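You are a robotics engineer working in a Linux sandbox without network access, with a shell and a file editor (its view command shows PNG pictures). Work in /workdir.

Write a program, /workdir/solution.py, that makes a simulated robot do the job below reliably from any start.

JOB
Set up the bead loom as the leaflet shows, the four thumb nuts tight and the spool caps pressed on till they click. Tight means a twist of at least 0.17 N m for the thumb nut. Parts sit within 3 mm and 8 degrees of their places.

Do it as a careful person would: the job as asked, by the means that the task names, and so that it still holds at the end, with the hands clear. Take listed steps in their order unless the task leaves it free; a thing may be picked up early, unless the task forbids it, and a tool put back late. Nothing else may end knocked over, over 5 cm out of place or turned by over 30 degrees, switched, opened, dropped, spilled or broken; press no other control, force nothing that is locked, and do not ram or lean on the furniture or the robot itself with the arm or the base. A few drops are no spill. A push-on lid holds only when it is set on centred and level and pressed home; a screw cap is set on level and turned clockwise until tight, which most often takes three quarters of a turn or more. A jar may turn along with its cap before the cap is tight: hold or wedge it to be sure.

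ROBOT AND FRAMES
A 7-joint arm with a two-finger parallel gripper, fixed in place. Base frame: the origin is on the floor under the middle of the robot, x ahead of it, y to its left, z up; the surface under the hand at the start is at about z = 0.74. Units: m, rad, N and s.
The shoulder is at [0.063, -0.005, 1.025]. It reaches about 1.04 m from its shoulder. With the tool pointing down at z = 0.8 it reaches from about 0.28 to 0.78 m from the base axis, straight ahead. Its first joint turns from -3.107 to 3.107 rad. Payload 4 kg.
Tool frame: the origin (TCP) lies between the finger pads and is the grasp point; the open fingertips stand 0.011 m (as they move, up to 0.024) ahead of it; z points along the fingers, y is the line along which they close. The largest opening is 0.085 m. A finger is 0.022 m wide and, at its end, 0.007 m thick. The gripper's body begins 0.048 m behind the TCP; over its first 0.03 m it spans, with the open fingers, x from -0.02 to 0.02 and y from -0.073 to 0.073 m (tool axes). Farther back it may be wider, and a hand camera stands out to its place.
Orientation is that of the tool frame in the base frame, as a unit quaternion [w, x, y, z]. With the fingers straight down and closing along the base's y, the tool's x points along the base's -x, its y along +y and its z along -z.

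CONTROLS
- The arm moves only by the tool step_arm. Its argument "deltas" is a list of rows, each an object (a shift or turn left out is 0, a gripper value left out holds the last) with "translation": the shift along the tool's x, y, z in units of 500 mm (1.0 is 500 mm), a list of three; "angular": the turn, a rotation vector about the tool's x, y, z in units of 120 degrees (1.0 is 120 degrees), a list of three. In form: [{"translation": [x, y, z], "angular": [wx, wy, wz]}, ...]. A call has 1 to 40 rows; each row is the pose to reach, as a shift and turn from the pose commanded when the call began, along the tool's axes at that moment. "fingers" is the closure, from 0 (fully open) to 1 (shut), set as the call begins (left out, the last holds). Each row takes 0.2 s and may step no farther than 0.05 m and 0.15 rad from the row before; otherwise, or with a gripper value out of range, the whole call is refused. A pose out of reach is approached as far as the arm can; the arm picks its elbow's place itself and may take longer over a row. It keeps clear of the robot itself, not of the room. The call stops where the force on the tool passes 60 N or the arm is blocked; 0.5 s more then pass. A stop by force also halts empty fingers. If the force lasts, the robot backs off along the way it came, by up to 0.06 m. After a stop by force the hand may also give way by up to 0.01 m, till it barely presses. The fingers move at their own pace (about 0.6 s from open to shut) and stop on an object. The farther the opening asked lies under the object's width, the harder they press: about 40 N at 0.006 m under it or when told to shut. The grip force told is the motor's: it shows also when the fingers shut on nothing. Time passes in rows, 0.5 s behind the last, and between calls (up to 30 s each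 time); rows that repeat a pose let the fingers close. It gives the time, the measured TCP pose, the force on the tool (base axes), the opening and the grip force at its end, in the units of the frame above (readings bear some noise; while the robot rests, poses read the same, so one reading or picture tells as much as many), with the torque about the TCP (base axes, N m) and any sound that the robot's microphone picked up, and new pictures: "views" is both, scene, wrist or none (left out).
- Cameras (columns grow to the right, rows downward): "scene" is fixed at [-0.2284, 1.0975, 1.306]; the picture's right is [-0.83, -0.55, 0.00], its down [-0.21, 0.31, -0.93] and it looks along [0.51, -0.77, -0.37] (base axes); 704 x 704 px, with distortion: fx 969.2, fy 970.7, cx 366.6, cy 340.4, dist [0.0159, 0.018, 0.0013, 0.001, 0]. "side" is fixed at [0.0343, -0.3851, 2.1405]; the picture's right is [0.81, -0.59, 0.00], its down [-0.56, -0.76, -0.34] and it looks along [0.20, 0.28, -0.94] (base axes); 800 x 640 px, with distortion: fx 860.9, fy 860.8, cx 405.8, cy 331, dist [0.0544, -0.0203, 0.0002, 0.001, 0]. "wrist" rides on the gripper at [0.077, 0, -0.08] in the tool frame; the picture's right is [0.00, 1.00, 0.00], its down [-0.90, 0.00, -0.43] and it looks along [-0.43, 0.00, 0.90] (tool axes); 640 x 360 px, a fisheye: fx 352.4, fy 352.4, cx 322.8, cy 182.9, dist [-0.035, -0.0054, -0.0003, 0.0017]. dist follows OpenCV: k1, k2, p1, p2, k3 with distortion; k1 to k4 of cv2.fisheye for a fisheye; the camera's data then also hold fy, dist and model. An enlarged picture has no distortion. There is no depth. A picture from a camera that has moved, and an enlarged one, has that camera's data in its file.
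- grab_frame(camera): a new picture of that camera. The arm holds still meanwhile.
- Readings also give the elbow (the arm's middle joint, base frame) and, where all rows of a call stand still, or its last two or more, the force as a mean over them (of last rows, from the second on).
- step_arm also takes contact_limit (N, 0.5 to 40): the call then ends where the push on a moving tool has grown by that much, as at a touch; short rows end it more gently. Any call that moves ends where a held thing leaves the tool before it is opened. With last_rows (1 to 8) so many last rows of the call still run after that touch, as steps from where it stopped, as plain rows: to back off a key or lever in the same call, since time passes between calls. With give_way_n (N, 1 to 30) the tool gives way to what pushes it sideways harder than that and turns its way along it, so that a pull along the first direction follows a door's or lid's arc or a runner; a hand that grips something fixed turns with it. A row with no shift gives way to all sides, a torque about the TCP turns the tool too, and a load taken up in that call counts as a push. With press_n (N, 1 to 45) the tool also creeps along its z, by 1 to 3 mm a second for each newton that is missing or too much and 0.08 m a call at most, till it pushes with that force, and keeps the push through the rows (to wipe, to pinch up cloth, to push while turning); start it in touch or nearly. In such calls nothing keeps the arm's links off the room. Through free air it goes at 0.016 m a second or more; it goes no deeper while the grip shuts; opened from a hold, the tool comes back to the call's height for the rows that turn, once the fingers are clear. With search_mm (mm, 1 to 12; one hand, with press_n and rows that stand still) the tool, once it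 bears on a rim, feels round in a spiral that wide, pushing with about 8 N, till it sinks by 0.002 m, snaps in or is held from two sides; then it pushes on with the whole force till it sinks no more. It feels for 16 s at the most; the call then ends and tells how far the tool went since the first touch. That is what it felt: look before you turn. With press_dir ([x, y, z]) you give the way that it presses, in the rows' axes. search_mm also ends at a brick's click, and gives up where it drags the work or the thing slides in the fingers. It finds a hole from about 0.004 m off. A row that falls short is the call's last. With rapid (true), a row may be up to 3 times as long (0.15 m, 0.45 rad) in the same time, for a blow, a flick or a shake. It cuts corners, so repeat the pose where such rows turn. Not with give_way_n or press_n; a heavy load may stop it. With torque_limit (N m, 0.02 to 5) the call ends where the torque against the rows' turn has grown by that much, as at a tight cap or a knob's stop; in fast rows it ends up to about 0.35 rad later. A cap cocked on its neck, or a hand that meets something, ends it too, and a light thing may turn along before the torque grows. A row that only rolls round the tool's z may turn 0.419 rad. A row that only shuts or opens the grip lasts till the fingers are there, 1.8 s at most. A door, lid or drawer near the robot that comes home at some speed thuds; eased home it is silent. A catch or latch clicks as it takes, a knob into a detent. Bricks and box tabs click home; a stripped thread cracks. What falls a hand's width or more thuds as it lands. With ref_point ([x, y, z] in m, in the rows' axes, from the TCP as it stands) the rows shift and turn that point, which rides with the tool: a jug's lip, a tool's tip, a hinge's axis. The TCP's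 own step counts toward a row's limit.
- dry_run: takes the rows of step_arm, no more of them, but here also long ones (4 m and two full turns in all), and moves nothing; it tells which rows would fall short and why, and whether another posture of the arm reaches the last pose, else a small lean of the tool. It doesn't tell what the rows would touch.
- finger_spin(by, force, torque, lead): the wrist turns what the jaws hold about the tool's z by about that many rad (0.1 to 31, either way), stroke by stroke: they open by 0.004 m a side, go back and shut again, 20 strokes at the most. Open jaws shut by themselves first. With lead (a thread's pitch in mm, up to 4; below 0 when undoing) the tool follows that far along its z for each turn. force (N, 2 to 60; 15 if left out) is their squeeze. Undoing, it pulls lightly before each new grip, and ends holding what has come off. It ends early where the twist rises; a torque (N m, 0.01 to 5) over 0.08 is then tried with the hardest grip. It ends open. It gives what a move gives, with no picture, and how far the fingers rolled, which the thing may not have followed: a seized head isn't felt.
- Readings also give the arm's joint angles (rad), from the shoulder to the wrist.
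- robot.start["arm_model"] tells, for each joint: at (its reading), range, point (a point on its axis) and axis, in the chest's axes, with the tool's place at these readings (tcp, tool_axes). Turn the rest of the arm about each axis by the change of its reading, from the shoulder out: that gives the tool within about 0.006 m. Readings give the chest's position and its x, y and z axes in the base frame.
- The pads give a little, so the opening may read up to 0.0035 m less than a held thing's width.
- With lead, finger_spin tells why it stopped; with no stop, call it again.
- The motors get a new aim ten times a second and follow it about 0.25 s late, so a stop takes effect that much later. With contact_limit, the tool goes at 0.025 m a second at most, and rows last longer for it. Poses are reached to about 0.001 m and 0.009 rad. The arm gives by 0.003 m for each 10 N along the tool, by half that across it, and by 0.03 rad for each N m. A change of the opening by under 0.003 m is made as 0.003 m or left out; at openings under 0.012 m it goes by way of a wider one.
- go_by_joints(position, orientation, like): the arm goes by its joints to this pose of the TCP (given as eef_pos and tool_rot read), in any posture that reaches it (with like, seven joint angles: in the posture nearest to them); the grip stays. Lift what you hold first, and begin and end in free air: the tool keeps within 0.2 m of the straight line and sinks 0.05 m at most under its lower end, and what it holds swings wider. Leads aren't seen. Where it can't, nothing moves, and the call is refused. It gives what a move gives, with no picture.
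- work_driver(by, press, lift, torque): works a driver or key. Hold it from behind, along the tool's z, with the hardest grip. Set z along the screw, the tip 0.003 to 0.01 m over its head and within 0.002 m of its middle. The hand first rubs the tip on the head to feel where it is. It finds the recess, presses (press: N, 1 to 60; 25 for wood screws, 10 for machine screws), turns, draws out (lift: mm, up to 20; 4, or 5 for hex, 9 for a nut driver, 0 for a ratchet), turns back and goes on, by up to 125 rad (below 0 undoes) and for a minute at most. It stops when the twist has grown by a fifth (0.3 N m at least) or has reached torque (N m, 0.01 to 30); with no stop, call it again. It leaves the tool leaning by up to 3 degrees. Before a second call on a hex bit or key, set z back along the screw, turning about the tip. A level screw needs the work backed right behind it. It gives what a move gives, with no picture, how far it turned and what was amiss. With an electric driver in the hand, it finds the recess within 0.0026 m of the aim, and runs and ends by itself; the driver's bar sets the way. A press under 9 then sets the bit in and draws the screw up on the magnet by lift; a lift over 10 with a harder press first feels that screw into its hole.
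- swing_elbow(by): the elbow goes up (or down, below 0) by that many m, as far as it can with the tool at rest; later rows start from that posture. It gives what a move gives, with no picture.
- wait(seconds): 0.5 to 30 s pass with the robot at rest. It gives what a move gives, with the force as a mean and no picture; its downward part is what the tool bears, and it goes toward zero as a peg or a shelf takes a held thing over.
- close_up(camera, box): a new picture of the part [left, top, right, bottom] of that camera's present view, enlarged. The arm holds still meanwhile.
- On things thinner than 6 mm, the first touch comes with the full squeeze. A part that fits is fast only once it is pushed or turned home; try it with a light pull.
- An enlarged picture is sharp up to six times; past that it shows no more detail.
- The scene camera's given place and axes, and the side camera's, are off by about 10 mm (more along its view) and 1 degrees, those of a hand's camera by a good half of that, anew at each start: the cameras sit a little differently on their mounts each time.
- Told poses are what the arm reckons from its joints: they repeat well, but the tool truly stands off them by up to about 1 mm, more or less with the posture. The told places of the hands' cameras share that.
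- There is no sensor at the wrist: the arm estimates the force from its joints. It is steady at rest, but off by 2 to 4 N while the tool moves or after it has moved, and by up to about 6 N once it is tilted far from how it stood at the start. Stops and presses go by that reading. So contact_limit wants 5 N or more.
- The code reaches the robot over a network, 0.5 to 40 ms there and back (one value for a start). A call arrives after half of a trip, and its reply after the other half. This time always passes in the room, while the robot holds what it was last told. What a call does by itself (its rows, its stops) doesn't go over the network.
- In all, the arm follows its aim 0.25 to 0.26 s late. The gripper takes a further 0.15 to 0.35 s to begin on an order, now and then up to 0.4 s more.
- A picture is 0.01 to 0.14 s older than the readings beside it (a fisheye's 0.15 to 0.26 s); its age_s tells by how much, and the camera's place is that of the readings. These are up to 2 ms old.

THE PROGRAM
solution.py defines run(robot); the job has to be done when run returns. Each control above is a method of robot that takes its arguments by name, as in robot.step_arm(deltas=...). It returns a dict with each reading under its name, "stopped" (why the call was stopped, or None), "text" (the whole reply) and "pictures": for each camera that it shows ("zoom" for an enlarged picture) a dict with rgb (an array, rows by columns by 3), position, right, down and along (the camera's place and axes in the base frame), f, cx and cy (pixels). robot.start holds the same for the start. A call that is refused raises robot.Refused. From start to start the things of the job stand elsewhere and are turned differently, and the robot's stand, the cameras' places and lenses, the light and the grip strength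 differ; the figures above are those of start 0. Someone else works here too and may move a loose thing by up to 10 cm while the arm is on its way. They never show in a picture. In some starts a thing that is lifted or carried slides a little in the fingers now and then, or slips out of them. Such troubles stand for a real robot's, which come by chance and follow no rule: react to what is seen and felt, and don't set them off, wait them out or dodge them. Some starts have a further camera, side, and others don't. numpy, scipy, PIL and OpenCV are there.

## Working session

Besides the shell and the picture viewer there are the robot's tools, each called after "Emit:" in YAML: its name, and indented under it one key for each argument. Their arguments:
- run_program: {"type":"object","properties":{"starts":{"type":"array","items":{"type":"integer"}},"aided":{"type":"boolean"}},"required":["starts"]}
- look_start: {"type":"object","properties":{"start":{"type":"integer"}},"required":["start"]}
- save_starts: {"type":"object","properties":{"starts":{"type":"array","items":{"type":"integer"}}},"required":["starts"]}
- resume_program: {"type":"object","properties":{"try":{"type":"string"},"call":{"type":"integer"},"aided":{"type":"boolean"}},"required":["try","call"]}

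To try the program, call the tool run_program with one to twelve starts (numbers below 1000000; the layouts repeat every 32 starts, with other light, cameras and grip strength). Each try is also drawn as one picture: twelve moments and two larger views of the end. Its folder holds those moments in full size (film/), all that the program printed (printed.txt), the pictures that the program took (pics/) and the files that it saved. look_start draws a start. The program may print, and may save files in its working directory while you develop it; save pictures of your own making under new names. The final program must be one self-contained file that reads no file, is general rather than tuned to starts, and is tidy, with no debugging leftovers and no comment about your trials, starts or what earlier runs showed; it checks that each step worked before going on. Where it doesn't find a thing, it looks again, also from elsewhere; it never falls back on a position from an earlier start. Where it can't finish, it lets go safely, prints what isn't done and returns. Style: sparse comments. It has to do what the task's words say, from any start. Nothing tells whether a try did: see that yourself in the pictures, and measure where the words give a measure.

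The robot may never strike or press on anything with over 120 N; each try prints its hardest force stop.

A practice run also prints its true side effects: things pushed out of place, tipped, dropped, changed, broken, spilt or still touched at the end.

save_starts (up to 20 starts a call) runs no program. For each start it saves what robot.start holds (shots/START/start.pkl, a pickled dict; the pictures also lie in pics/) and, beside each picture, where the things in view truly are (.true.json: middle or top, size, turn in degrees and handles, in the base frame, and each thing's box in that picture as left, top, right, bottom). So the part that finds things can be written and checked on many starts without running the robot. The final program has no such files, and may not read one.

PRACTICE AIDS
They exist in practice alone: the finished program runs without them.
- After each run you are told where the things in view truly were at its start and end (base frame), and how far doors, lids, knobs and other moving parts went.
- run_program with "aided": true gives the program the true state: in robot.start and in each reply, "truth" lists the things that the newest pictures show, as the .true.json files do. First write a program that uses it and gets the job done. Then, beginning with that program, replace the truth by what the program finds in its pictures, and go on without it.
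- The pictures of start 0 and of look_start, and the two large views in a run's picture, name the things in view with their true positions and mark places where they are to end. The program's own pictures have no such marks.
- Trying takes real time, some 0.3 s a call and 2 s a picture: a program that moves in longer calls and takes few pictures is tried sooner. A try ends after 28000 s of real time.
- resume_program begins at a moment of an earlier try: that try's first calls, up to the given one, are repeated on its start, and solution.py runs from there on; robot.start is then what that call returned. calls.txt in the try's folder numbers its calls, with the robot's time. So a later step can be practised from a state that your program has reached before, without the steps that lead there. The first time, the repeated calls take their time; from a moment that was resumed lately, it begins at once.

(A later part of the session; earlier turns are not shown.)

```bash
cd /workdir && ls && wc -l src/*.py dev/*.py && cat build.sh && cat dev/errs.sh
```

```text
build.sh
dev
pics
runs
shots
solution.py
src
start0
    93 src/10_geom.py
   151 src/20_shape.py
   149 src/25_models.py
   193 src/30_view.py
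   399 src/35_scene.py
   284 src/40_arm.py
    57 src/50_space.py
   314 src/55_plan.py
   575 src/60_job.py
    31 dev/base0.py
    69 dev/base1.py
    10 dev/dbg.py
    17 dev/hand.py
    55 dev/lib.py
    19 dev/m1.py
    30 dev/m2.py
    21 dev/m3.py
    21 dev/m4.py
    20 dev/nutlab.py
    93 dev/pm.py
     6 dev/sub.py
    27 dev/t_plan.py
    25 dev/t_scene.py
    10 dev/tile.py
    55 dev/toplab.py
   110 dev/trace.py
    24 dev/x_near.py
    27 dev/x_survey.py
  2885 total
#!/bin/bash
# build.sh [extra dev files...] -> solution.py
cd /workdir
cat src/*.py "$@" > solution.py
python3 -c "import ast;ast.parse(open('solution.py').read())" && wc -l solution.py
#!/bin/bash
# errs.sh RUN : short digest of each start of a run
for d in /workdir/runs/$1_start*; do echo "== $(basename $d) $(tail -1 $d/log.txt)"
echo "  tight: $(grep -h TIGHTEN $d/log.txt | awk '{printf "%s:%s/%s ", substr($4,1,1), $6, $8}') caps: $(grep -h PRESS $d/log.txt | awk '{printf "%s:%s/%s ", substr($4,1,1), $6, $8}')"
grep -h "XX\|SHOVE\|pick False\|slide False\|SEAT.*False\|   short\|Traceback\|heard: [^s]\|60 N\|blocked" $d/log.txt | cut -c1-${2:-130} | head -${3:-14}; done
```

```bash
cd /workdir && cat src/60_job.py
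```

```text
# ---------------------------------------------------------------- the job

SURVEY_HEIGHT, SURVEY_SHIFTS = 1.10, (0.0, 0.04, -0.04, 0.08)
PATIENCE = 30
SQUEEZE = 7 * MM
PITCH = HANDLING[NUT].proud / 6
TIGHT, TIPS_APART, PAD_GIVE = 0.2, 6 * MM, 1.6 * MM
BALL = np.array(list(itertools.product((-1, 1), repeat=3))) * 0.75
SLIDES = list(itertools.product(np.arange(-9, 10, 3) * MM, np.arange(-8, 13, 4) * MM, np.arange(-24, 25, 8) * DEG))


class Trouble(Exception):
    """Something isn't as expected, so the table has to be looked over again."""


class Job:
    def __init__(self, robot):
        self.arm = Arm(robot)
        self.random = np.random.default_rng(0)
        self.scene = self.held = None
        self.calibrated, self.surveys, self.clicks_spent = False, 0, 0
        self.planners = {}

    # ------------------------------------------------------------ moving

    def planner(self, without=None):
        scene = self.scene
        key = b''.join(pose.round(3).tobytes() for _, pose in scene.solids(without=without))
        if key not in self.planners:
            self.planners = dict(list(self.planners.items())[-3:])
            self.planners[key] = Planner(self.arm.kinematics, scene, self.random, without)
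        return self.planners[key]

    def outline(self, opening=None):
        """Points of the hand and of what it holds."""
        points = [hand_points(width) for width in (self.arm.opening, opening) if width is not None]
        if self.held:
            rims = apply(self.held.pose, self.held.shape.rims)
            points.append(np.c_[rims, np.full(len(rims), MM)])
        return np.vstack(points)

    def grips(self, width):
        return -4 * MM < self.arm.opening - width < 2 * MM

    def check_hold(self):
        if self.held and ('left the tool' in self.arm.reading['text'] or not self.grips(self.held.width)):
            self.arm.set_opening(self.held.width - SQUEEZE)
            if self.arm.opening < self.held.width - 4 * MM:
                name, self.held = self.held.kind.name, None
                raise Trouble(f'the {name} slipped out of the fingers')

    def try_going(self, goal, opening=None):
        """False if no free way leads to the goal."""
        arm, fingers = self.arm, {} if opening is None else dict(fingers=closure(opening))
        for _ in range(3):
            if abs(arm.joints[2]) > 0.6:
                arm.call('swing_elbow', by=0.3)
            rows = self.planner().route(arm, goal, self.outline(opening), 0.6 if self.held else 1.0)
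            if rows is None:
                return False
            arrived = arm.follow(rows, 2, **fingers)
            stopped = arm.reading['stopped']
            self.check_hold()
            if arrived:
                return True
            if stopped and 'left the tool' not in stopped:
                break
            arm.rest()
        raise Trouble('a move fell short')

    def go(self, goal, opening=None):
        if not self.try_going(goal, opening):
            raise Trouble('no free way')

    def feel_down(self, goal, limit=6):
        """Goes gently toward the goal. Tells how far above it the tool ends."""
        self.arm.line(goal, 0.005, contact_limit=limit)
        return self.arm.tool[2, 3] - goal[2, 3]

    def back_off(self, by=0.05):
        self.arm.line(shifted(self.arm.aim, by * way_out(self.arm.aim)), 0.015)

    def let_go(self):
        """Opens the fingers and leaves the part where it is."""
        arm, held = self.arm, self.held
        arm.rest()
        thing = Thing(held.kind, arm.tool @ held.pose)
        arm.set_opening(min(arm.opening + RELEASE, FULL_OPENING))
        self.scene.loose.append(thing)
        self.held = None
        self.back_off()
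        return thing

    # ------------------------------------------------------------ looking

    def sweep(self, shift):
        arm, views = self.arm, []
        for yaw, azimuths in ((90, np.linspace(62, -40, 6)), (-90, np.linspace(-62, 40, 6))):
            for azimuth in azimuths:
                goal = arm.kinematics.pose_at([0.52 + shift, azimuth * DEG, SURVEY_HEIGHT, 0, 0, yaw * DEG])
                if not views and self.scene:
                    self.go(goal, FULL_OPENING)
                elif not views:
                    arm.line(shifted(arm.aim, (SURVEY_HEIGHT - arm.aim[2, 3]) * EZ), fingers=0.0)
                arm.follow(arm.kinematics.rows_between(*arm.ends(goal)), 2)
                views += [arm.close_up(box) for box in ([70, 0, 330, 260], [316, 0, 576, 260])]
        return views

    def circle_bed(self):
        arm, views = self.arm, []
        middle = self.scene.bed[:3, 3] + 0.03 * EZ
        for yaw, slant in ((-2.7, 35), (-1.5, 5), (-1.5, 38), (0.0, 0), (1.5, 38), (2.7, 5)):
            for distance in (0.36, 0.42):
                goal = arm.viewpoint(middle, distance, np.arctan2(middle[1], middle[0]) + yaw, slant * DEG)
                clear = self.planner().space.room(goal[None], self.outline(), 0.04)[0] > 0.04
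                if clear and arm.kinematics.postures(goal)[1] > 0.03 and self.try_going(goal):
                    views += [arm.close_up(box) for box in ([90, 0, 340, 250], [306, 0, 556, 250])]
                    break
        return views

    def survey(self):
        """Looks the whole table over, each time from another line."""
        self.surveys += 1
        wide = self.sweep(SURVEY_SHIFTS[(self.surveys - 1) % len(SURVEY_SHIFTS)])
        scene, before = Scene(wide), self.scene
        scene.find_table(wide)
        rough = scene.find_bed(wide)
        if self.calibrated:
            scene.bed, scene.fitted = before.bed, before.fitted
            poses = [before.bed] + [rough @ half for half in spins([0, np.pi]) if rough is not None]
            scene.follow_bed(poses, wide, [10, 10, 7, 5, 4, 3, 2, 1.5, 1])
        elif rough is None:
            raise Trouble('the bed is not in sight')
        else:
            scene.bed = rough
        scene.find_leaflet(wide)
        self.scene, self.planners = scene, {}
        views = wide + self.circle_bed()
        if self.calibrated:
            self.track_bed(views)
        elif not scene.settle_bed(scene.bed, views):
            raise Trouble('the bed is not clear to see')
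        self.calibrated = True
        scene.find_table(wide)
        scene.find_leaflet(wide)
        scene.find_mats(wide)
        scene.find_clutter(wide)
        self.find_seated(views)
        scene.find_parts(views)
        scene.find_clutter(wide)
        self.planners = {}

    def find_seated(self, views):
        """Looks for parts that sit in seats which aren't yet known to be taken."""
        scene, kind = self.scene, self.next_kind()
        scene.read(views, scene.things)
        for seat in self.open_seats(kind) if kind else []:
            thing = scene.confirm(kind, [shifted(scene.bed @ seat, rise * MM * EZ) for rise in (0, 2.5, 5)], views, scene.solids())
            if thing:
                scene.loose.append(thing)

    def views_around(self, thing):
        """Close pictures of a thing from two sides."""
        views, others = [], self.scene.solids(thing.place, thing)
        marks = thing.place + 0.5 * thing.shape.radius * BALL * [1, 1, 0.3]
        for _ in range(2):
            vantages = self.planner().vantages(self.arm, thing.place, views, self.outline())
            for tool, eye in itertools.islice(vantages, 200):
                hidden = np.any([shape.hides(apply(inv(pose), eye), apply(inv(pose), marks), 0) for shape, pose in others], 0)
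                if hidden.mean() < 0.3 and self.try_going(tool):
                    views.append(self.arm.look(thing.place + (thing.shape.radius + 22 * MM) * BALL))
                    break
        self.scene.read(views, [other for other in self.scene.things if other is not thing])
        return views

    def inspect(self, thing):
        """Finds a loose thing anew from close by."""
        scene, views = self.scene, self.views_around(thing)
        others, found = scene.solids(thing.place, thing), None
        if scene.on_bed(thing.place):
            found = scene.confirm(thing.kind, [thing.pose], views, others)
        found = (found or scene.recognise(thing.kind, thing.place, views, others, thing.pose)
                 or best_of(scene.candidates(thing.kind, views, thing)))
        if found is None:
            raise Trouble(f'the {thing.kind.name} is not where it was')
        thing.pose, thing.support = found.pose, found.support
        if scene.on_bed(thing.place):
            self.track_bed(views)

    def see_held(self):
        """Finds how the part lies between the fingers, where it may have slid."""
        held, shape = self.held, self.held.shape
        self.arm.rest()
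        self.check_hold()
        view = self.arm.look(apply(self.arm.tool @ held.pose, shape.rims * (1 + 8 * MM / shape.radius)))
        tool, others = view.tool, self.scene.solids(view.tool[:3, 3])
        firm = looseness(np.array([2, 0.3, 1]) * MM, [0.008, 0.06, 0.008], tool[:3, :3])

        def fitted(pose, reaches):
            pose = fit(shape, pose, [view], reaches, firm, others)
            return edge_support(shape, pose, [view], others)[0], pose

        found = [fitted(tool @ held.pose, [1.5, 1, 0.7, 0.5, 0.35, 0.3])]
        if found[0][0] < 0.72:
            pad = frame(0.015 * EZ)
            rough = [fitted(tool @ pad @ frame([x, 0, z], turn(EY * pitch)) @ inv(pad) @ held.pose, [2, 1.3, 0.8]) for x, z, pitch in SLIDES]
            for _, pose in sorted(rough, key=lambda pair: -pair[0])[:5]:
                support, pose = fitted(pose, [1, 0.7, 0.5, 0.35, 0.3])
                found.append((support - 0.04, pose))
        held.support, pose = max(found, key=lambda pair: pair[0])
        if held.support < 0.42:
            raise Trouble(f'the {held.kind.name} is not clear to see in the fingers')
        held.pose = inv(tool) @ pose

    def track_bed(self, views):
        if not self.scene.follow_bed([self.scene.bed], views, [3, 2, 1.5, 1, 0.6, 0.4, 0.3]):
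            raise Trouble('the bed is not where it was')

    # ------------------------------------------------------------ handling

    def pick(self, thing, grasp):
        arm, scene, shape = self.arm, self.scene, thing.shape
        way = way_out(grasp.pose @ grasp.hold)
        self.go(shifted(grasp.pose @ grasp.hold, 0.05 * way), grasp.opening)
        view = arm.look(thing.place + (shape.radius + 12 * MM) * BALL)
        others = scene.solids(thing.place, thing)
        pose = fit(shape, grasp.pose, [view], [2, 1.5, 1, 0.7, 0.5], looseness([1.5 * MM, 1.5 * MM, 0.6 * MM], 0.01), others)
        if edge_support(shape, pose, [view], others)[0] < 0.6 * thing.support:
            return False
        goal = pose @ grasp.hold
        arm.line(shifted(goal, 0.04 * way))
        if self.feel_down(goal) < 2.5 * MM:
            arm.set_opening(grasp.width - SQUEEZE)
            if self.grips(grasp.width):
                scene.loose.remove(thing)
                self.held = Held(thing.kind, inv(grasp.hold), grasp.width)
                self.held.pose[::2, 3] = (inv(arm.tool) @ pose)[::2, 3]
                rods = TABLE + (ROD_TOP + 10) * MM - apply(pose, shape.rims)[:, 2].min()
                self.back_off(max(0.05, rods * scene.on_bed(thing.place)))
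                return True
            arm.set_opening(grasp.opening)
        self.back_off()
        return False

    def set_down(self):
        """Sets the held part down in a free place, as near to upright as it can get."""
        arm, held = self.arm, self.held
        thing, hold = Thing(held.kind, arm.tool @ held.pose), inv(held.pose)
        worth, *landing = self.planner().landings(thing, hold[None], held.width)[0]
        if not np.isfinite(worth):
            landing = 0.0, self.outline()[:, 2].max(), 0
        for _ in range(4):
            goal = self.planner().spot(thing, hold, held.width, *landing)
            if goal is None:
                break
            self.go(shifted(goal, 0.04 * EZ))
            arm.rest()
            if self.feel_down(goal) < 6 * MM or not np.isfinite(worth):
                return self.let_go()
            stamp(self.scene.clutter, apply(goal, self.outline()[:, :3] * [1, 1, 0]), 0.04)
            self.planners = {}
            self.back_off()
        raise Trouble('there is no free place')

    def shove(self, thing):
        """Pushes a part that can't be grasped toward open ground."""
        option = self.planner(thing).shove(thing, self.planner().space)
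        if option is None:
            raise Trouble(f'the {thing.kind.name} cannot be grasped')
        start, way, _ = option
        self.go(shifted(start, 0.04 * EZ), 0.0)
        if self.feel_down(start) < 3 * MM:
            self.arm.line(shifted(start, way), 0.005, contact_limit=10)
            thing.pose = shifted(thing.pose, (self.arm.tool - start)[:3, 3] * [0.9, 0.9, 0])
            self.arm.line(shifted(self.arm.aim, -3 * MM * unit(way)))
        self.back_off()

    def line_up(self, seats):
        """Brings the held part over the best of the seats. Gives its pose there, in the bed's frame."""
        arm, held, handling = self.arm, self.held, HANDLING[self.held.kind]
        _, _, target = self.planner().seating(held.kind, seats, inv(held.pose))
        if target is None:
            raise Trouble('no seat is in reach')
        mouth = shifted(self.scene.bed @ target @ inv(held.pose), handling.travel * EZ)
        least = (ROD_TOP + 12) * MM - apply(target, held.shape.rims)[:, 2].min() - handling.travel
        for rise in max(least, 0.02) + np.arange(0, 0.1, 0.01):
            stops = np.array([shifted(mouth, rise * EZ + side * mouth[:3, 1]) for side in (0.025, 0, -0.025)])
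            if (self.planner().space.room(stops, self.outline(), 0.012) > 0.006).all():
                break
        sides = sorted(stops[::2], key=lambda stop: norm(stop[:3, 3] - arm.tool[:3, 3]))
        around = self.scene.bed[:3, 3] * EZ + mouth[:3, 3] * [1, 1, 0] + [0.1, 0.1, 0.06] * BALL + 0.06 * EZ
        self.go(sides[0])
        views = [arm.look(around, [(held.shape, held.pose)])]
        arm.line(sides[1], settle=2)
        views.append(arm.look(around, [(held.shape, held.pose)]))
        self.see_held()
        self.track_bed(views)
        _, _, target = self.planner().seating(held.kind, [target], inv(held.pose))
        if target is None:
            raise Trouble(f'the {held.kind.name} has slid too far in the fingers')
        mouth = shifted(self.scene.bed @ target @ inv(held.pose), handling.travel * EZ)
        arm.line(shifted(mouth, rise * EZ))
        self.feel_down(shifted(mouth, 4 * MM * EZ))
        arm.place_exactly(shifted(mouth, 4 * MM * EZ))
        return target

    def jiggle(self, pivot, radius):
        """Works the held part to and fro under a light push."""
        arm = self.arm
        start, lever = arm.aim, frame(pivot)
        phases = np.linspace(0, 4 * np.pi, 21)
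        circles = [lever @ frame([size * np.cos(phase), size * np.sin(phase), -2.5 * MM], turn(EZ * 2 * DEG * np.sin(1.5 * phase)))
                   for phase, size in zip(phases, radius * np.sin(phases / 4) ** 2)]
        arm.follow([circle @ inv(lever) @ start for circle in circles], 1)

    def slide_home(self, target):
        """Lowers the held part into its seat. True if it got there."""
        arm, held, handling = self.arm, self.held, HANDLING[self.held.kind]
        home, above = shifted(self.scene.bed @ target, handling.proud * EZ), arm.aim
        left = (above @ held.pose)[2, 3] - home[2, 3]
        for _ in range(4):
            way = [left]
            while way[-1] > -1.5 * MM:
                careful = way[-1] < 7 * MM or way[-1] > handling.travel - handling.proud - 3 * MM
                way.append(way[-1] - (1.5 * MM if careful else 5 * MM))
            start = frame([*above[:2, 3], arm.aim[2, 3]], above[:3, :3])
            arm.follow([shifted(start, (z - left) * EZ) for z in way[1:] or way], contact_limit=8)
            self.see_held()
            before, left = left, (arm.tool @ held.pose)[2, 3] - home[2, 3]
            at_mouth = left > handling.travel - handling.proud - 2 * MM
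            if left < 2 * MM:
                return True
            if at_mouth and before - left < MM:
                return False
            self.jiggle(apply(home, [-10 * MM * (held.kind is CHEEK), 0, 0]), 2.5 * MM if at_mouth else 1.2 * MM)
            arm.rest()
            left = (arm.tool @ held.pose)[2, 3] - home[2, 3]
        return False

    def fit_held(self, seats):
        for _ in range(3):
            target = self.line_up(seats)
            self.clicks_spent = self.arm.clicks
            if self.slide_home(target):
                return self.inspect(self.let_go())
            self.lift_clear()
        raise Trouble(f'the {self.held.kind.name} does not go in')

    def lift_clear(self):
        """Lifts the hand, and what it holds, above the rods."""
        arm = self.arm
        lowest = apply(arm.tool, self.outline()[:, :3])[:, 2].min()
        arm.line(shifted(arm.aim, max(TABLE + (ROD_TOP + 15) * MM - lowest, 0.01) * EZ), 0.015)

    # ------------------------------------------------------------ securing

    def turning_room(self, thing, place, opening, most):
        """The upright tool pose at a place from which the hand can roll farthest, up to that angle, and how far."""
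        tools, free = self.planner(thing).uprights(place, opening)
        if not free.any():
            raise Trouble(f'there is no room for the hand at the {thing.kind.name}')
        first, last = longest_run(free, round(most / YAW_STEP))
        return tools[first], YAW_STEP * (last - first)

    def run_down(self, nut, seat):
        """Runs the nut down its rod, stroke by stroke."""
        arm, handling = self.arm, HANDLING[NUT]
        opening, lowest = handling.width + 10 * MM, (self.scene.bed @ seat @ handling.grasp)[2, 3]
        start, stroke = self.turning_room(nut, np.r_[nut.place[:2], lowest], opening, 3.0)
        if stroke < 0.5:
            raise Trouble('there is no room to turn the nut')
        height = nut.place[2] - (self.scene.bed @ seat)[2, 3]
        height = handling.proud if height > handling.proud - MM else max(height, 0.2 * MM)
        left, stalls = height / PITCH * 2 * np.pi + 0.3, 0
        self.go(shifted(start, 0.03 * EZ), opening)
        arm.rest()
        if self.feel_down(shifted(start, height * EZ)) > 2.5 * MM:
            raise Trouble('the fingers do not get round the nut')
        while left > 0.1 and stalls < 3:
            arm.rest()
            arm.line(shifted(start, min(left * PITCH / (2 * np.pi), height) * EZ), settle=1)
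            arm.set_opening(0.0)
            if not self.grips(handling.width):
                raise Trouble('the nut is not between the fingers')
            asked = min(stroke, left)
            turned = arm.roll(asked, PITCH * asked / (2 * np.pi), torque_limit=0.3)
            arm.set_opening(opening)
            left, stalls = left - turned, stalls + 1 if turned < asked - 0.2 else 0
            if stalls and left < 1.5:
                break
            arm.roll(-turned)
        self.back_off(0.03)

    def tighten(self, nut, seat):
        """Screws the nut on. The pads may slip before it is tight, so the last twist is given with the fingertips
        pressed on its top. True if the nut is down and that twist was hard enough."""
        arm, home = self.arm, self.scene.bed @ seat
        self.run_down(nut, seat)
        top = np.r_[nut.place[:2], home[2, 3] + nut.shape.high[2] + finger_tip(TIPS_APART)]
        start, _ = self.turning_room(nut, top, TIPS_APART, 0.8)
        self.go(shifted(start, 0.02 * EZ), TIPS_APART)
        unloaded = np.mean(arm.twist(24))
        arm.place_exactly(shifted(start, 9 * MM * EZ))
        idle = arm.force
        pressed = arm.bear_down(idle + 48 * EZ, top[2] - 5 * MM)
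        self.torque = np.mean(arm.twist(30, idle + 48 * EZ)[12:]) - unloaded if pressed else 0.0
        height = arm.tool[2, 3] - top[2] + PAD_GIVE
        arm.ease_off(idle)
        self.back_off(0.03)
        if height < -3 * MM:
            raise Trouble('the fingertips missed the nut')
        nut.pose = frame([*nut.place[:2], home[2, 3] + height], home[:3, :3])
        return self.torque > TIGHT and height < 1.5 * MM

    def press(self, cap, seat):
        """Presses the cap down with the shut fingertips till it clicks. True if it is home."""
        arm = self.arm
        top = cap.place + (cap.shape.high[2] + finger_tip(0.0)) * EZ
        start, _ = self.turning_room(cap, top, 0.0, 0.0)
        self.go(shifted(start, 0.05 * EZ), 0.0)
        self.feel_down(shifted(start, 5 * MM * EZ))
        arm.place_exactly(shifted(start, 3 * MM * EZ))
        idle = arm.force
        for force in (20, 35, 52):
            if not arm.bear_down(idle + force * EZ, top[2] - 7 * MM, True) or arm.clicks > self.clicks_spent:
                break
        clicked, self.clicks_spent = arm.clicks > self.clicks_spent, arm.clicks
        arm.ease_off(idle)
        self.back_off(0.06)
        self.inspect(cap)
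        return self.sits_in(cap, seat) and (clicked or self.height_over(cap, seat) < 0.5 * MM)

    # ------------------------------------------------------------ the order of things

    def open_seats(self, kind):
        taken = [pose[:3, 3] for other, pose in (self.scene.fitted if self.scene else []) if other is kind]
        return [seat for seat in HANDLING[kind].seats if all(norm(seat[:3, 3] - place) > 0.02 for place in taken)]

    def next_kind(self):
        return next((kind for kind in HANDLING if self.open_seats(kind)), None)

    def height_over(self, thing, seat):
        return thing.place[2] - (self.scene.bed @ seat)[2, 3]

    def sits_in(self, thing, seat):
        """A nut or cap counts as soon as it is on its rod, since lifting it might lift the bed."""
        handling = HANDLING[thing.kind]
        off = inv(self.scene.bed) @ thing.pose
        shift = off[:3, 3] - seat[:3, 3]
        if handling.proud:
            return norm(shift[:2]) < 5 * MM and -5 * MM < shift[2] < handling.proud + 5 * MM
        alike = np.einsum('kij,ij->k', (seat @ handling.alike)[:, :3, :3], off[:3, :3]).max()
        return norm(shift) < 2.3 * MM and alike > 1 + 2 * np.cos(6 * DEG)

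    def best_grasp(self, things, seats):
        """The part that is best taken now and its grasp: straight to one of the seats if that can be."""
        for plan in (lambda planner, thing: seats and planner.fitting_grasp(thing, seats), Planner.moving_grasp):
            options = [(thing, grasp) for thing in things for grasp in [plan(self.planner(thing), thing)] if grasp]
            if options:
                return max(options, key=lambda option: option[1].worth)
        return None, None

    def seat_of(self, thing):
        return next((seat for seat in self.open_seats(thing.kind) if self.sits_in(thing, seat)), None)

    def secure(self, thing, seat):
        if not HANDLING[thing.kind].proud or (self.tighten if thing.kind is NUT else self.press)(thing, seat):
            self.scene.loose.remove(thing)
            self.scene.fitted.append((thing.kind, seat))

    def carry(self, thing, seats):
        """Takes the part to one of the seats, or else to a better place. False if it can't be grasped."""
        self.inspect(thing)
        if self.seat_of(thing) is not None:
            return True
        grasp = self.best_grasp([thing], seats)[1]
        if grasp and self.pick(thing, grasp):
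            if grasp.down is None:
                self.fit_held(seats)
            else:
                self.see_held()
                self.set_down()
        return grasp is not None

    def advance(self, kind):
        """Brings one part of that kind a step nearer to being fitted, or takes what hinders that out of the way."""
        scene, seats = self.scene, self.open_seats(kind)
        things = [thing for thing in scene.loose if thing.kind is kind]
        for thing in things:
            if self.seat_of(thing) is not None:
                return self.secure(thing, self.seat_of(thing))
        if not things:
            raise Trouble(f'no {kind.name} is in sight')
        movable = [thing for thing in scene.loose if self.seat_of(thing) is None]
        stray = self.best_grasp([thing for thing in movable if scene.on_bed(thing.place)], [])[0]
        thing = stray or self.best_grasp(things, seats)[0] or things[0]
        if not self.carry(thing, seats if thing.kind is kind else []):
            near = [other for other in movable if other is not thing and gap_between(thing, other) < 0.03]
            neighbour = self.best_grasp(near, [])[0]
            if neighbour:
                self.carry(neighbour, [])
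            else:
                self.shove(thing)

    def look_over(self):
        """Makes sure that the parts that no rod holds are still in their seats."""
        scene = self.scene
        for entry in [entry for entry in scene.fitted if entry[0] in (ROLLER, TEAL_TIN, RED_TIN)]:
            thing = Thing(entry[0], scene.bed @ entry[1])
            scene.fitted = [other for other in scene.fitted if other is not entry]
            scene.loose.append(thing)
            self.inspect(thing)
            if self.sits_in(thing, entry[1]):
                self.secure(thing, entry[1])

    def get_clear(self):
        """Brings the hand up into free air and puts down what it holds."""
        arm = self.arm
        arm.rest()
        if not self.held:
            arm.set_opening(min(arm.opening + RELEASE, FULL_OPENING))
        if self.scene:
            self.lift_clear()
        if self.held:
            self.set_down()

    def work(self):
        """Goes through the steps. After any trouble it looks the table over and goes on."""
        tries, most, lost, looked_over = 0, 0, True, False
        while tries < PATIENCE and not looked_over:
            tries += 1
            try:
                if lost:
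                    self.get_clear()
                    self.survey()
                    lost = False
                elif self.next_kind():
                    self.advance(self.next_kind())
                    lost = tries % 8 == 0
                else:
                    self.look_over()
                    looked_over, lost = not self.next_kind(), True
            except (Trouble, self.arm.robot.Refused, np.linalg.LinAlgError) as trouble:
                print(f'Looking again: {trouble}.')
                lost = True
            if self.scene and len(self.scene.fitted) > most:
                tries, most = 0, len(self.scene.fitted)

    def finish(self):
        """Leaves the hand empty and clear, and tells what isn't done."""
        arm = self.arm
        try:
            self.get_clear()
        except (Trouble, arm.robot.Refused):
            if self.held:
                self.feel_down(shifted(arm.aim, (TABLE - arm.aim[2, 3]) * EZ))
                self.let_go()
        arm.line(shifted(arm.aim, max(1.0 - arm.aim[2, 3], 0.01) * EZ), settle=2)
        left = [f'{len(self.open_seats(kind))} x {kind.name}' for kind in HANDLING if self.open_seats(kind)]
        print('Not done: ' + ', '.join(left) + '.' if left else 'The loom is set up.')


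def longest_run(free, most):
    """The ends of the longest run of free places, cut down to that length, and as near to the middle as can be."""
    runs = [(first, last) for first in range(len(free)) for last in range(first, min(first + most + 1, len(free)))
            if free[first:last + 1].all()]
    return max(runs, key=lambda run: (run[1] - run[0], -abs(sum(run) + 1 - len(free))), default=(0, 0))


def run(robot):
    job = Job(robot)
    job.work()
    job.finish()
```

```bash
cd /workdir && cat src/40_arm.py
```

```text
# ---------------------------------------------------------------- the arm

ROW_SHIFT, ROW_TURN, ROW_ROLL = 0.046, 0.14, 0.4
FULL_OPENING = 0.085
TWIST_STEP = 0.025


def pointing(yaw, pitch=0.0):
    """The tool points down, its camera toward yaw; a positive pitch lifts the camera."""
    return turn(EZ * yaw) @ np.diag([1.0, -1.0, -1.0]) @ turn(EY * pitch)


class Kinematics:
    def __init__(self, start):
        model = start['arm_model']
        chest = frame(start['chest position'], np.array(start['chest axes'], float).T)
        self.zero = np.array(model['at'], float)
        self.limits = np.array(model['range'], float) + [0.008, -0.008]
        self.points = apply(chest, model['point'])
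        self.axes = unit(np.array(model['axis'], float) @ chest[:3, :3].T)
        self.home = tool_pose(start)
        self.shoulder = np.r_[self.points[0, :2], self.points[1, 2]]
        self.upper, self.fore = norm(self.points[3] - self.points[1]), norm(self.points[5] - self.points[3])
        self.hand = norm(self.home[:3, 3] - self.points[5])

    def forward(self, joints):
        rot, shift, points, axes = np.eye(3), np.zeros(3), [], []
        for point, axis, change in zip(self.points, self.axes, joints - self.zero):
            points.append(rot @ point + shift)
            axes.append(rot @ axis)
            rot = rot @ turn(axis * change)
            shift = points[-1] - rot @ point
        return frame(shift, rot) @ self.home, np.array(points), np.array(axes)

    def follow(self, joints, goal, rounds=3):
        """The joints after the least change that brings the tool to the goal, and what is left to go."""
        for _ in range(rounds):
            pose, points, axes = self.forward(joints)
            left = np.r_[goal[:3, 3] - pose[:3, 3], 0.3 * cv2.Rodrigues(goal[:3, :3] @ pose[:3, :3].T)[0][:, 0]]
            if norm(left) < 3e-4:
                break
            jacobian = np.c_[np.cross(axes, pose[:3, 3] - points), 0.3 * axes].T
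            for _ in range(2):
                change = jacobian.T @ np.linalg.solve(jacobian @ jacobian.T + 1e-4 * np.eye(6), left)
                free = (joints + change > self.limits[:, 0]) & (joints + change < self.limits[:, 1])
                if free.all():
                    break
                jacobian = jacobian * free
            joints = np.clip(joints + change / max(1, np.abs(change).max() / 0.3), *self.limits.T)
        return joints, norm(left)

    def trace(self, joints, poses):
        """The joints at the end of a path, or None where the arm can't follow it."""
        for pose in poses:
            joints, left = self.follow(joints, pose, 6)
            if left > 2e-3:
                return None
        return joints

    def postures(self, poses):
        """Rough joints with the elbow straight up, and how far (rad) they stay from their ends."""
        x, z = poses[..., :3, 0], poses[..., :3, 2]
        wrist = poses[..., :3, 3] - self.hand * z - self.shoulder
        azimuth, level = np.arctan2(wrist[..., 1], wrist[..., 0]), norm(wrist[..., :2])
        cosine = (norm(wrist) ** 2 - self.upper ** 2 - self.fore ** 2) / (2 * self.upper * self.fore)
        bend = np.arccos(np.clip(cosine, -1, 1))
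        rise = np.arctan2(wrist[..., 2], level) - np.arctan2(self.upper * np.sin(bend), self.fore + self.upper * np.cos(bend))
        out = np.stack([np.cos(azimuth), np.sin(azimuth), 0 * azimuth], -1)
        fore = out * np.cos(rise)[..., None] + EZ * np.sin(rise)[..., None]
        left = np.cross(EZ, out)
        under = np.cross(left, fore)
        roll = np.arctan2((z * left).sum(-1), (z * under).sum(-1))
        flex = np.arccos(np.clip((z * fore).sum(-1), -1, 1))
        flipped = np.abs(roll) > 2.0
        roll, flex = np.where(flipped, wrap(roll + np.pi), roll), np.where(flipped, -flex, flex)
        hinge = left * np.cos(roll)[..., None] - under * np.sin(roll)[..., None]
        spin = np.arctan2((x * hinge).sum(-1), (x * np.cross(z, hinge)).sum(-1))
        joints = np.stack([azimuth, np.pi / 2 - rise - bend, 0 * bend, bend, -roll, flex, spin], -1)
        room = np.minimum(joints - self.limits[:, 0], self.limits[:, 1] - joints) - 0.03
        room[..., 3] = np.minimum(3 * (self.limits[3, 1] - bend), 0.6 * (bend - 0.3))
        return joints, np.minimum(room.min(-1), 5 * (level - 0.17))

    def coordinates(self, pose):
        """Radius, azimuth, height, lean (two) and yaw: paths straight in these suit the arm."""
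        off = pose[:2, 3] - self.shoulder[:2]
        azimuth = np.arctan2(off[1], off[0])
        rot = turn(-EZ * azimuth) @ pose[:3, :3]
        lean = swing(-EZ, rot[:, 2])
        x = lean.T @ rot[:, 0]
        return np.array([norm(off), azimuth, pose[2, 3], *turn_of(lean)[:2], np.arctan2(x[1], x[0])])

    def pose_at(self, coordinates):
        radius, azimuth, z, lean_x, lean_y, yaw = coordinates
        about = turn(EZ * azimuth)
        return frame(about[:, 0] * radius + [*self.shoulder[:2], z], about @ turn([lean_x, lean_y, 0]) @ pointing(yaw))

    def rows_between(self, a, b, share=1.0):
        sweep = np.abs(b - a)
        turning = abs(b[1] + b[5] - a[1] - a[5])
        count = max(1, int(max(norm([sweep[0], sweep[2], sweep[1] * min(a[0], b[0])]) / ROW_SHIFT, turning / ROW_TURN) / share))
        while True:
            poses = [self.pose_at(a + (b - a) * k / count) for k in range(count + 1)]
            steps = np.array([twist_between(u, v) for u, v in zip(poses, poses[1:])])
            excess = max(norm(steps[:, :3]).max() / ROW_SHIFT, norm(steps[:, 3:]).max() / ROW_TURN) / share
            if excess <= 1:
                return poses[1:]
            count = int(np.ceil(count * excess))


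def tool_pose(reading):
    w, x, y, z = reading['tool_rot']
    return frame(reading['eef_pos'], Rotation.from_quat([x, y, z, w]).as_matrix())


def yaw_of(pose):
    return np.arctan2(pose[1, 0], pose[0, 0])


def row_of(shift, rot):
    return dict(translation=(np.asarray(shift) / 0.5).tolist(), angular=(np.asarray(rot) / (120 * DEG)).tolist())


def closure(opening):
    return float(np.clip(1 - opening / FULL_OPENING, 0, 1))


def straight(start, goal, step=ROW_SHIFT):
    twist = twist_between(start, goal)
    count = max(1, int(np.ceil(max(norm(twist[:3]) / step, norm(twist[3:]) / ROW_TURN))))
    return [nudged(start, twist * k / count) for k in range(1, count + 1)]


class Arm:
    """Moves the tool and takes pictures. eye is the camera's true pose in the tool frame."""

    def __init__(self, robot):
        self.robot = robot
        self.reading = robot.start
        self.kinematics = Kinematics(robot.start)
        self.aim = self.tool
        self.lens = robot.start['pictures']['wrist']
        self.mounts = [inv(self.tool) @ told_camera(self.lens)]
        self.fix = np.eye(4)
        self.still, self.clicks = True, 0

    @property
    def tool(self):
        return tool_pose(self.reading)

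    @property
    def joints(self):
        return np.array(self.reading['joint angles'], float)

    @property
    def opening(self):
        return self.reading['opening']

    @property
    def force(self):
        return np.array(self.reading['contact_force'], float)

    @property
    def eye(self):
        mean = np.mean(self.mounts, 0)
        u, _, v = np.linalg.svd(mean[:3, :3])
        return frame(mean[:3, 3], u @ v) @ self.fix

    def call(self, name, **arguments):
        self.reading = getattr(self.robot, name)(**arguments)
        self.aim, self.still = self.tool, False
        self.clicks += any(word in self.reading['text'] for word in ('click', 'snap'))
        return self.reading

    def follow(self, poses, settle=0, **options):
        """Runs the tool through the poses. True if it got to the last one."""
        poses = list(poses) + [poses[-1]] * settle
        while poses:
            back = inv(self.aim)
            steps = [back @ pose for pose in poses[:40]]
            count = next((k for k, s in enumerate(steps) if np.trace(s[:3, :3]) < -0.7 or norm(s[:3, 3]) > 0.48), len(steps))
            reply = self.call('step_arm', deltas=[row_of(s[:3, 3], turn_of(s[:3, :3])) for s in steps[:count]], **options)
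            left = twist_between(self.tool, poses[count - 1])
            if reply['stopped'] or norm(left[:3]) > 5 * MM or norm(left[3:]) > 0.035 or 'out of reach' in reply['text']:
                return False
            self.aim, poses = poses[count - 1], poses[count:]
        self.still = settle > 1
        return True

    def line(self, goal, step=ROW_SHIFT, settle=0, **options):
        return self.follow(straight(self.aim, goal, step), settle, **options)

    def roll(self, by, sink=0.0, **options):
        """Rolls the tool quickly about its axis, clockwise as it looks. Tells how far it got."""
        count, start = int(abs(by) / ROW_ROLL) + 1, self.tool
        shares = np.arange(1, count + 1) / count
        self.call('step_arm', deltas=[row_of(share * sink * EZ, share * by * EZ) for share in shares], **options)
        return by / 2 + wrap(yaw_of(inv(start) @ self.tool) - by / 2)

    def twist(self, steps, push=None):
        """Rolls on in small steps, in free air or under a push, and gives the torque against each step."""
        rows = [row_of(0 * EZ, TWIST_STEP * EZ)]
        replies = [self.call('step_arm', deltas=rows) if push is None else self.bear(push, TWIST_STEP, 0.5) for _ in range(steps)]
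        return [reply['wrist_torque'][2] for reply in replies]

    def bear(self, push, roll=0.0, gain=1.0):
        """One step toward feeling that force with the tool upright. The arm gives, so the aim has to lead it."""
        shift = np.clip((self.force - push) * [0.13, 0.13, 0.27], -5, 5) * MM
        tilt, back = turn_of(swing(self.tool[:3, 2], -EZ)), gain * self.tool[:3, :3].T
        return self.call('step_arm', deltas=[row_of(back @ shift, back @ tilt + roll * EZ)])

    def bear_down(self, push, lowest, until_click=False):
        """Builds up that push. False if the tool sinks below that height instead."""
        clicks = self.clicks
        for _ in range(24):
            self.bear(push)
            if self.tool[2, 3] < lowest:
                return False
            if self.force[2] > push[2] - 2.5 or (until_click and self.clicks > clicks):
                break
        return True

    def ease_off(self, idle):
        top = self.tool[2, 3] + 8 * MM
        for _ in range(24):
            self.bear(idle - 20 * EZ)
            if self.tool[2, 3] > top:
                break
        self.rest()

    def ends(self, goal):
        """The coordinates of here and of the goal, such that the last joint stays within its range between them."""
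        ends = [self.kinematics.coordinates(pose) for pose in (self.aim, goal)]
        for end, spin in zip(ends, (self.joints[6], self.kinematics.postures(goal)[0][6])):
            end[5] = spin + wrap(end[5] - spin)
        return ends

    def rest(self):
        if not self.still:
            self.follow([self.aim], 2)
        self.aim = self.tool

    def place_exactly(self, goal, within=0.3 * MM):
        for _ in range(3):
            self.rest()
            left = twist_between(self.tool, goal)
            if norm(left[:3]) < within and norm(left[3:]) < 0.007:
                return
            self.line(goal, 0.02, settle=2)

    def set_opening(self, opening):
        self.follow([self.aim], 2, fingers=closure(opening))

    def pixels_of(self, points, tool=None):
        """Where points fall in the hand camera's fisheye picture."""
        local = apply(inv((self.tool if tool is None else tool) @ self.eye), points)
        theta = np.arctan2(norm(local[..., :2]), local[..., 2])
        bent = theta * (1 + sum(k * theta ** (2 * n + 2) for n, k in enumerate(self.lens['dist'][:4])))
        return unit(local[..., :2]) * (self.lens['f'] * bent)[..., None] + [self.lens['cx'], self.lens['cy']]

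    def look(self, points, load=()):
        """An enlarged picture that holds the points, as far as they are in view."""
        self.rest()
        size = np.array(self.lens['rgb'].shape[1::-1])
        pixels = np.clip(self.pixels_of(points), 0, size)
        half = np.minimum(np.maximum(np.ptp(pixels, axis=0) / 2, 45), size / 2)
        middle = np.clip((pixels.min(0) + pixels.max(0)) / 2, half, size - half)
        box = np.clip(np.r_[middle - half, middle + half], 0, np.tile(size, 2))
        return self.close_up(box.round().tolist(), load)

    def close_up(self, box, load=()):
        picture = self.robot.close_up(camera='wrist', box=box)['pictures']['zoom']
        view = View(picture, self)
        view.hand, view.load = hand_shape(self.opening), list(load)
        if len(self.mounts) < 16:
            self.mounts.append(inv(self.tool) @ view.told)
        return view

    def viewpoint(self, target, distance, yaw, slant):
        """The tool pose from which the camera, on the yaw side, sees the target that far off the vertical."""
        sight = self.eye[:3, :3] @ unit(np.array([0, -0.12, 1.0]))
        rot = pointing(yaw, np.arctan2(-sight[0], sight[2]) - slant)
        return frame(target - rot @ (sight * distance + self.eye[:3, 3]), rot)
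```

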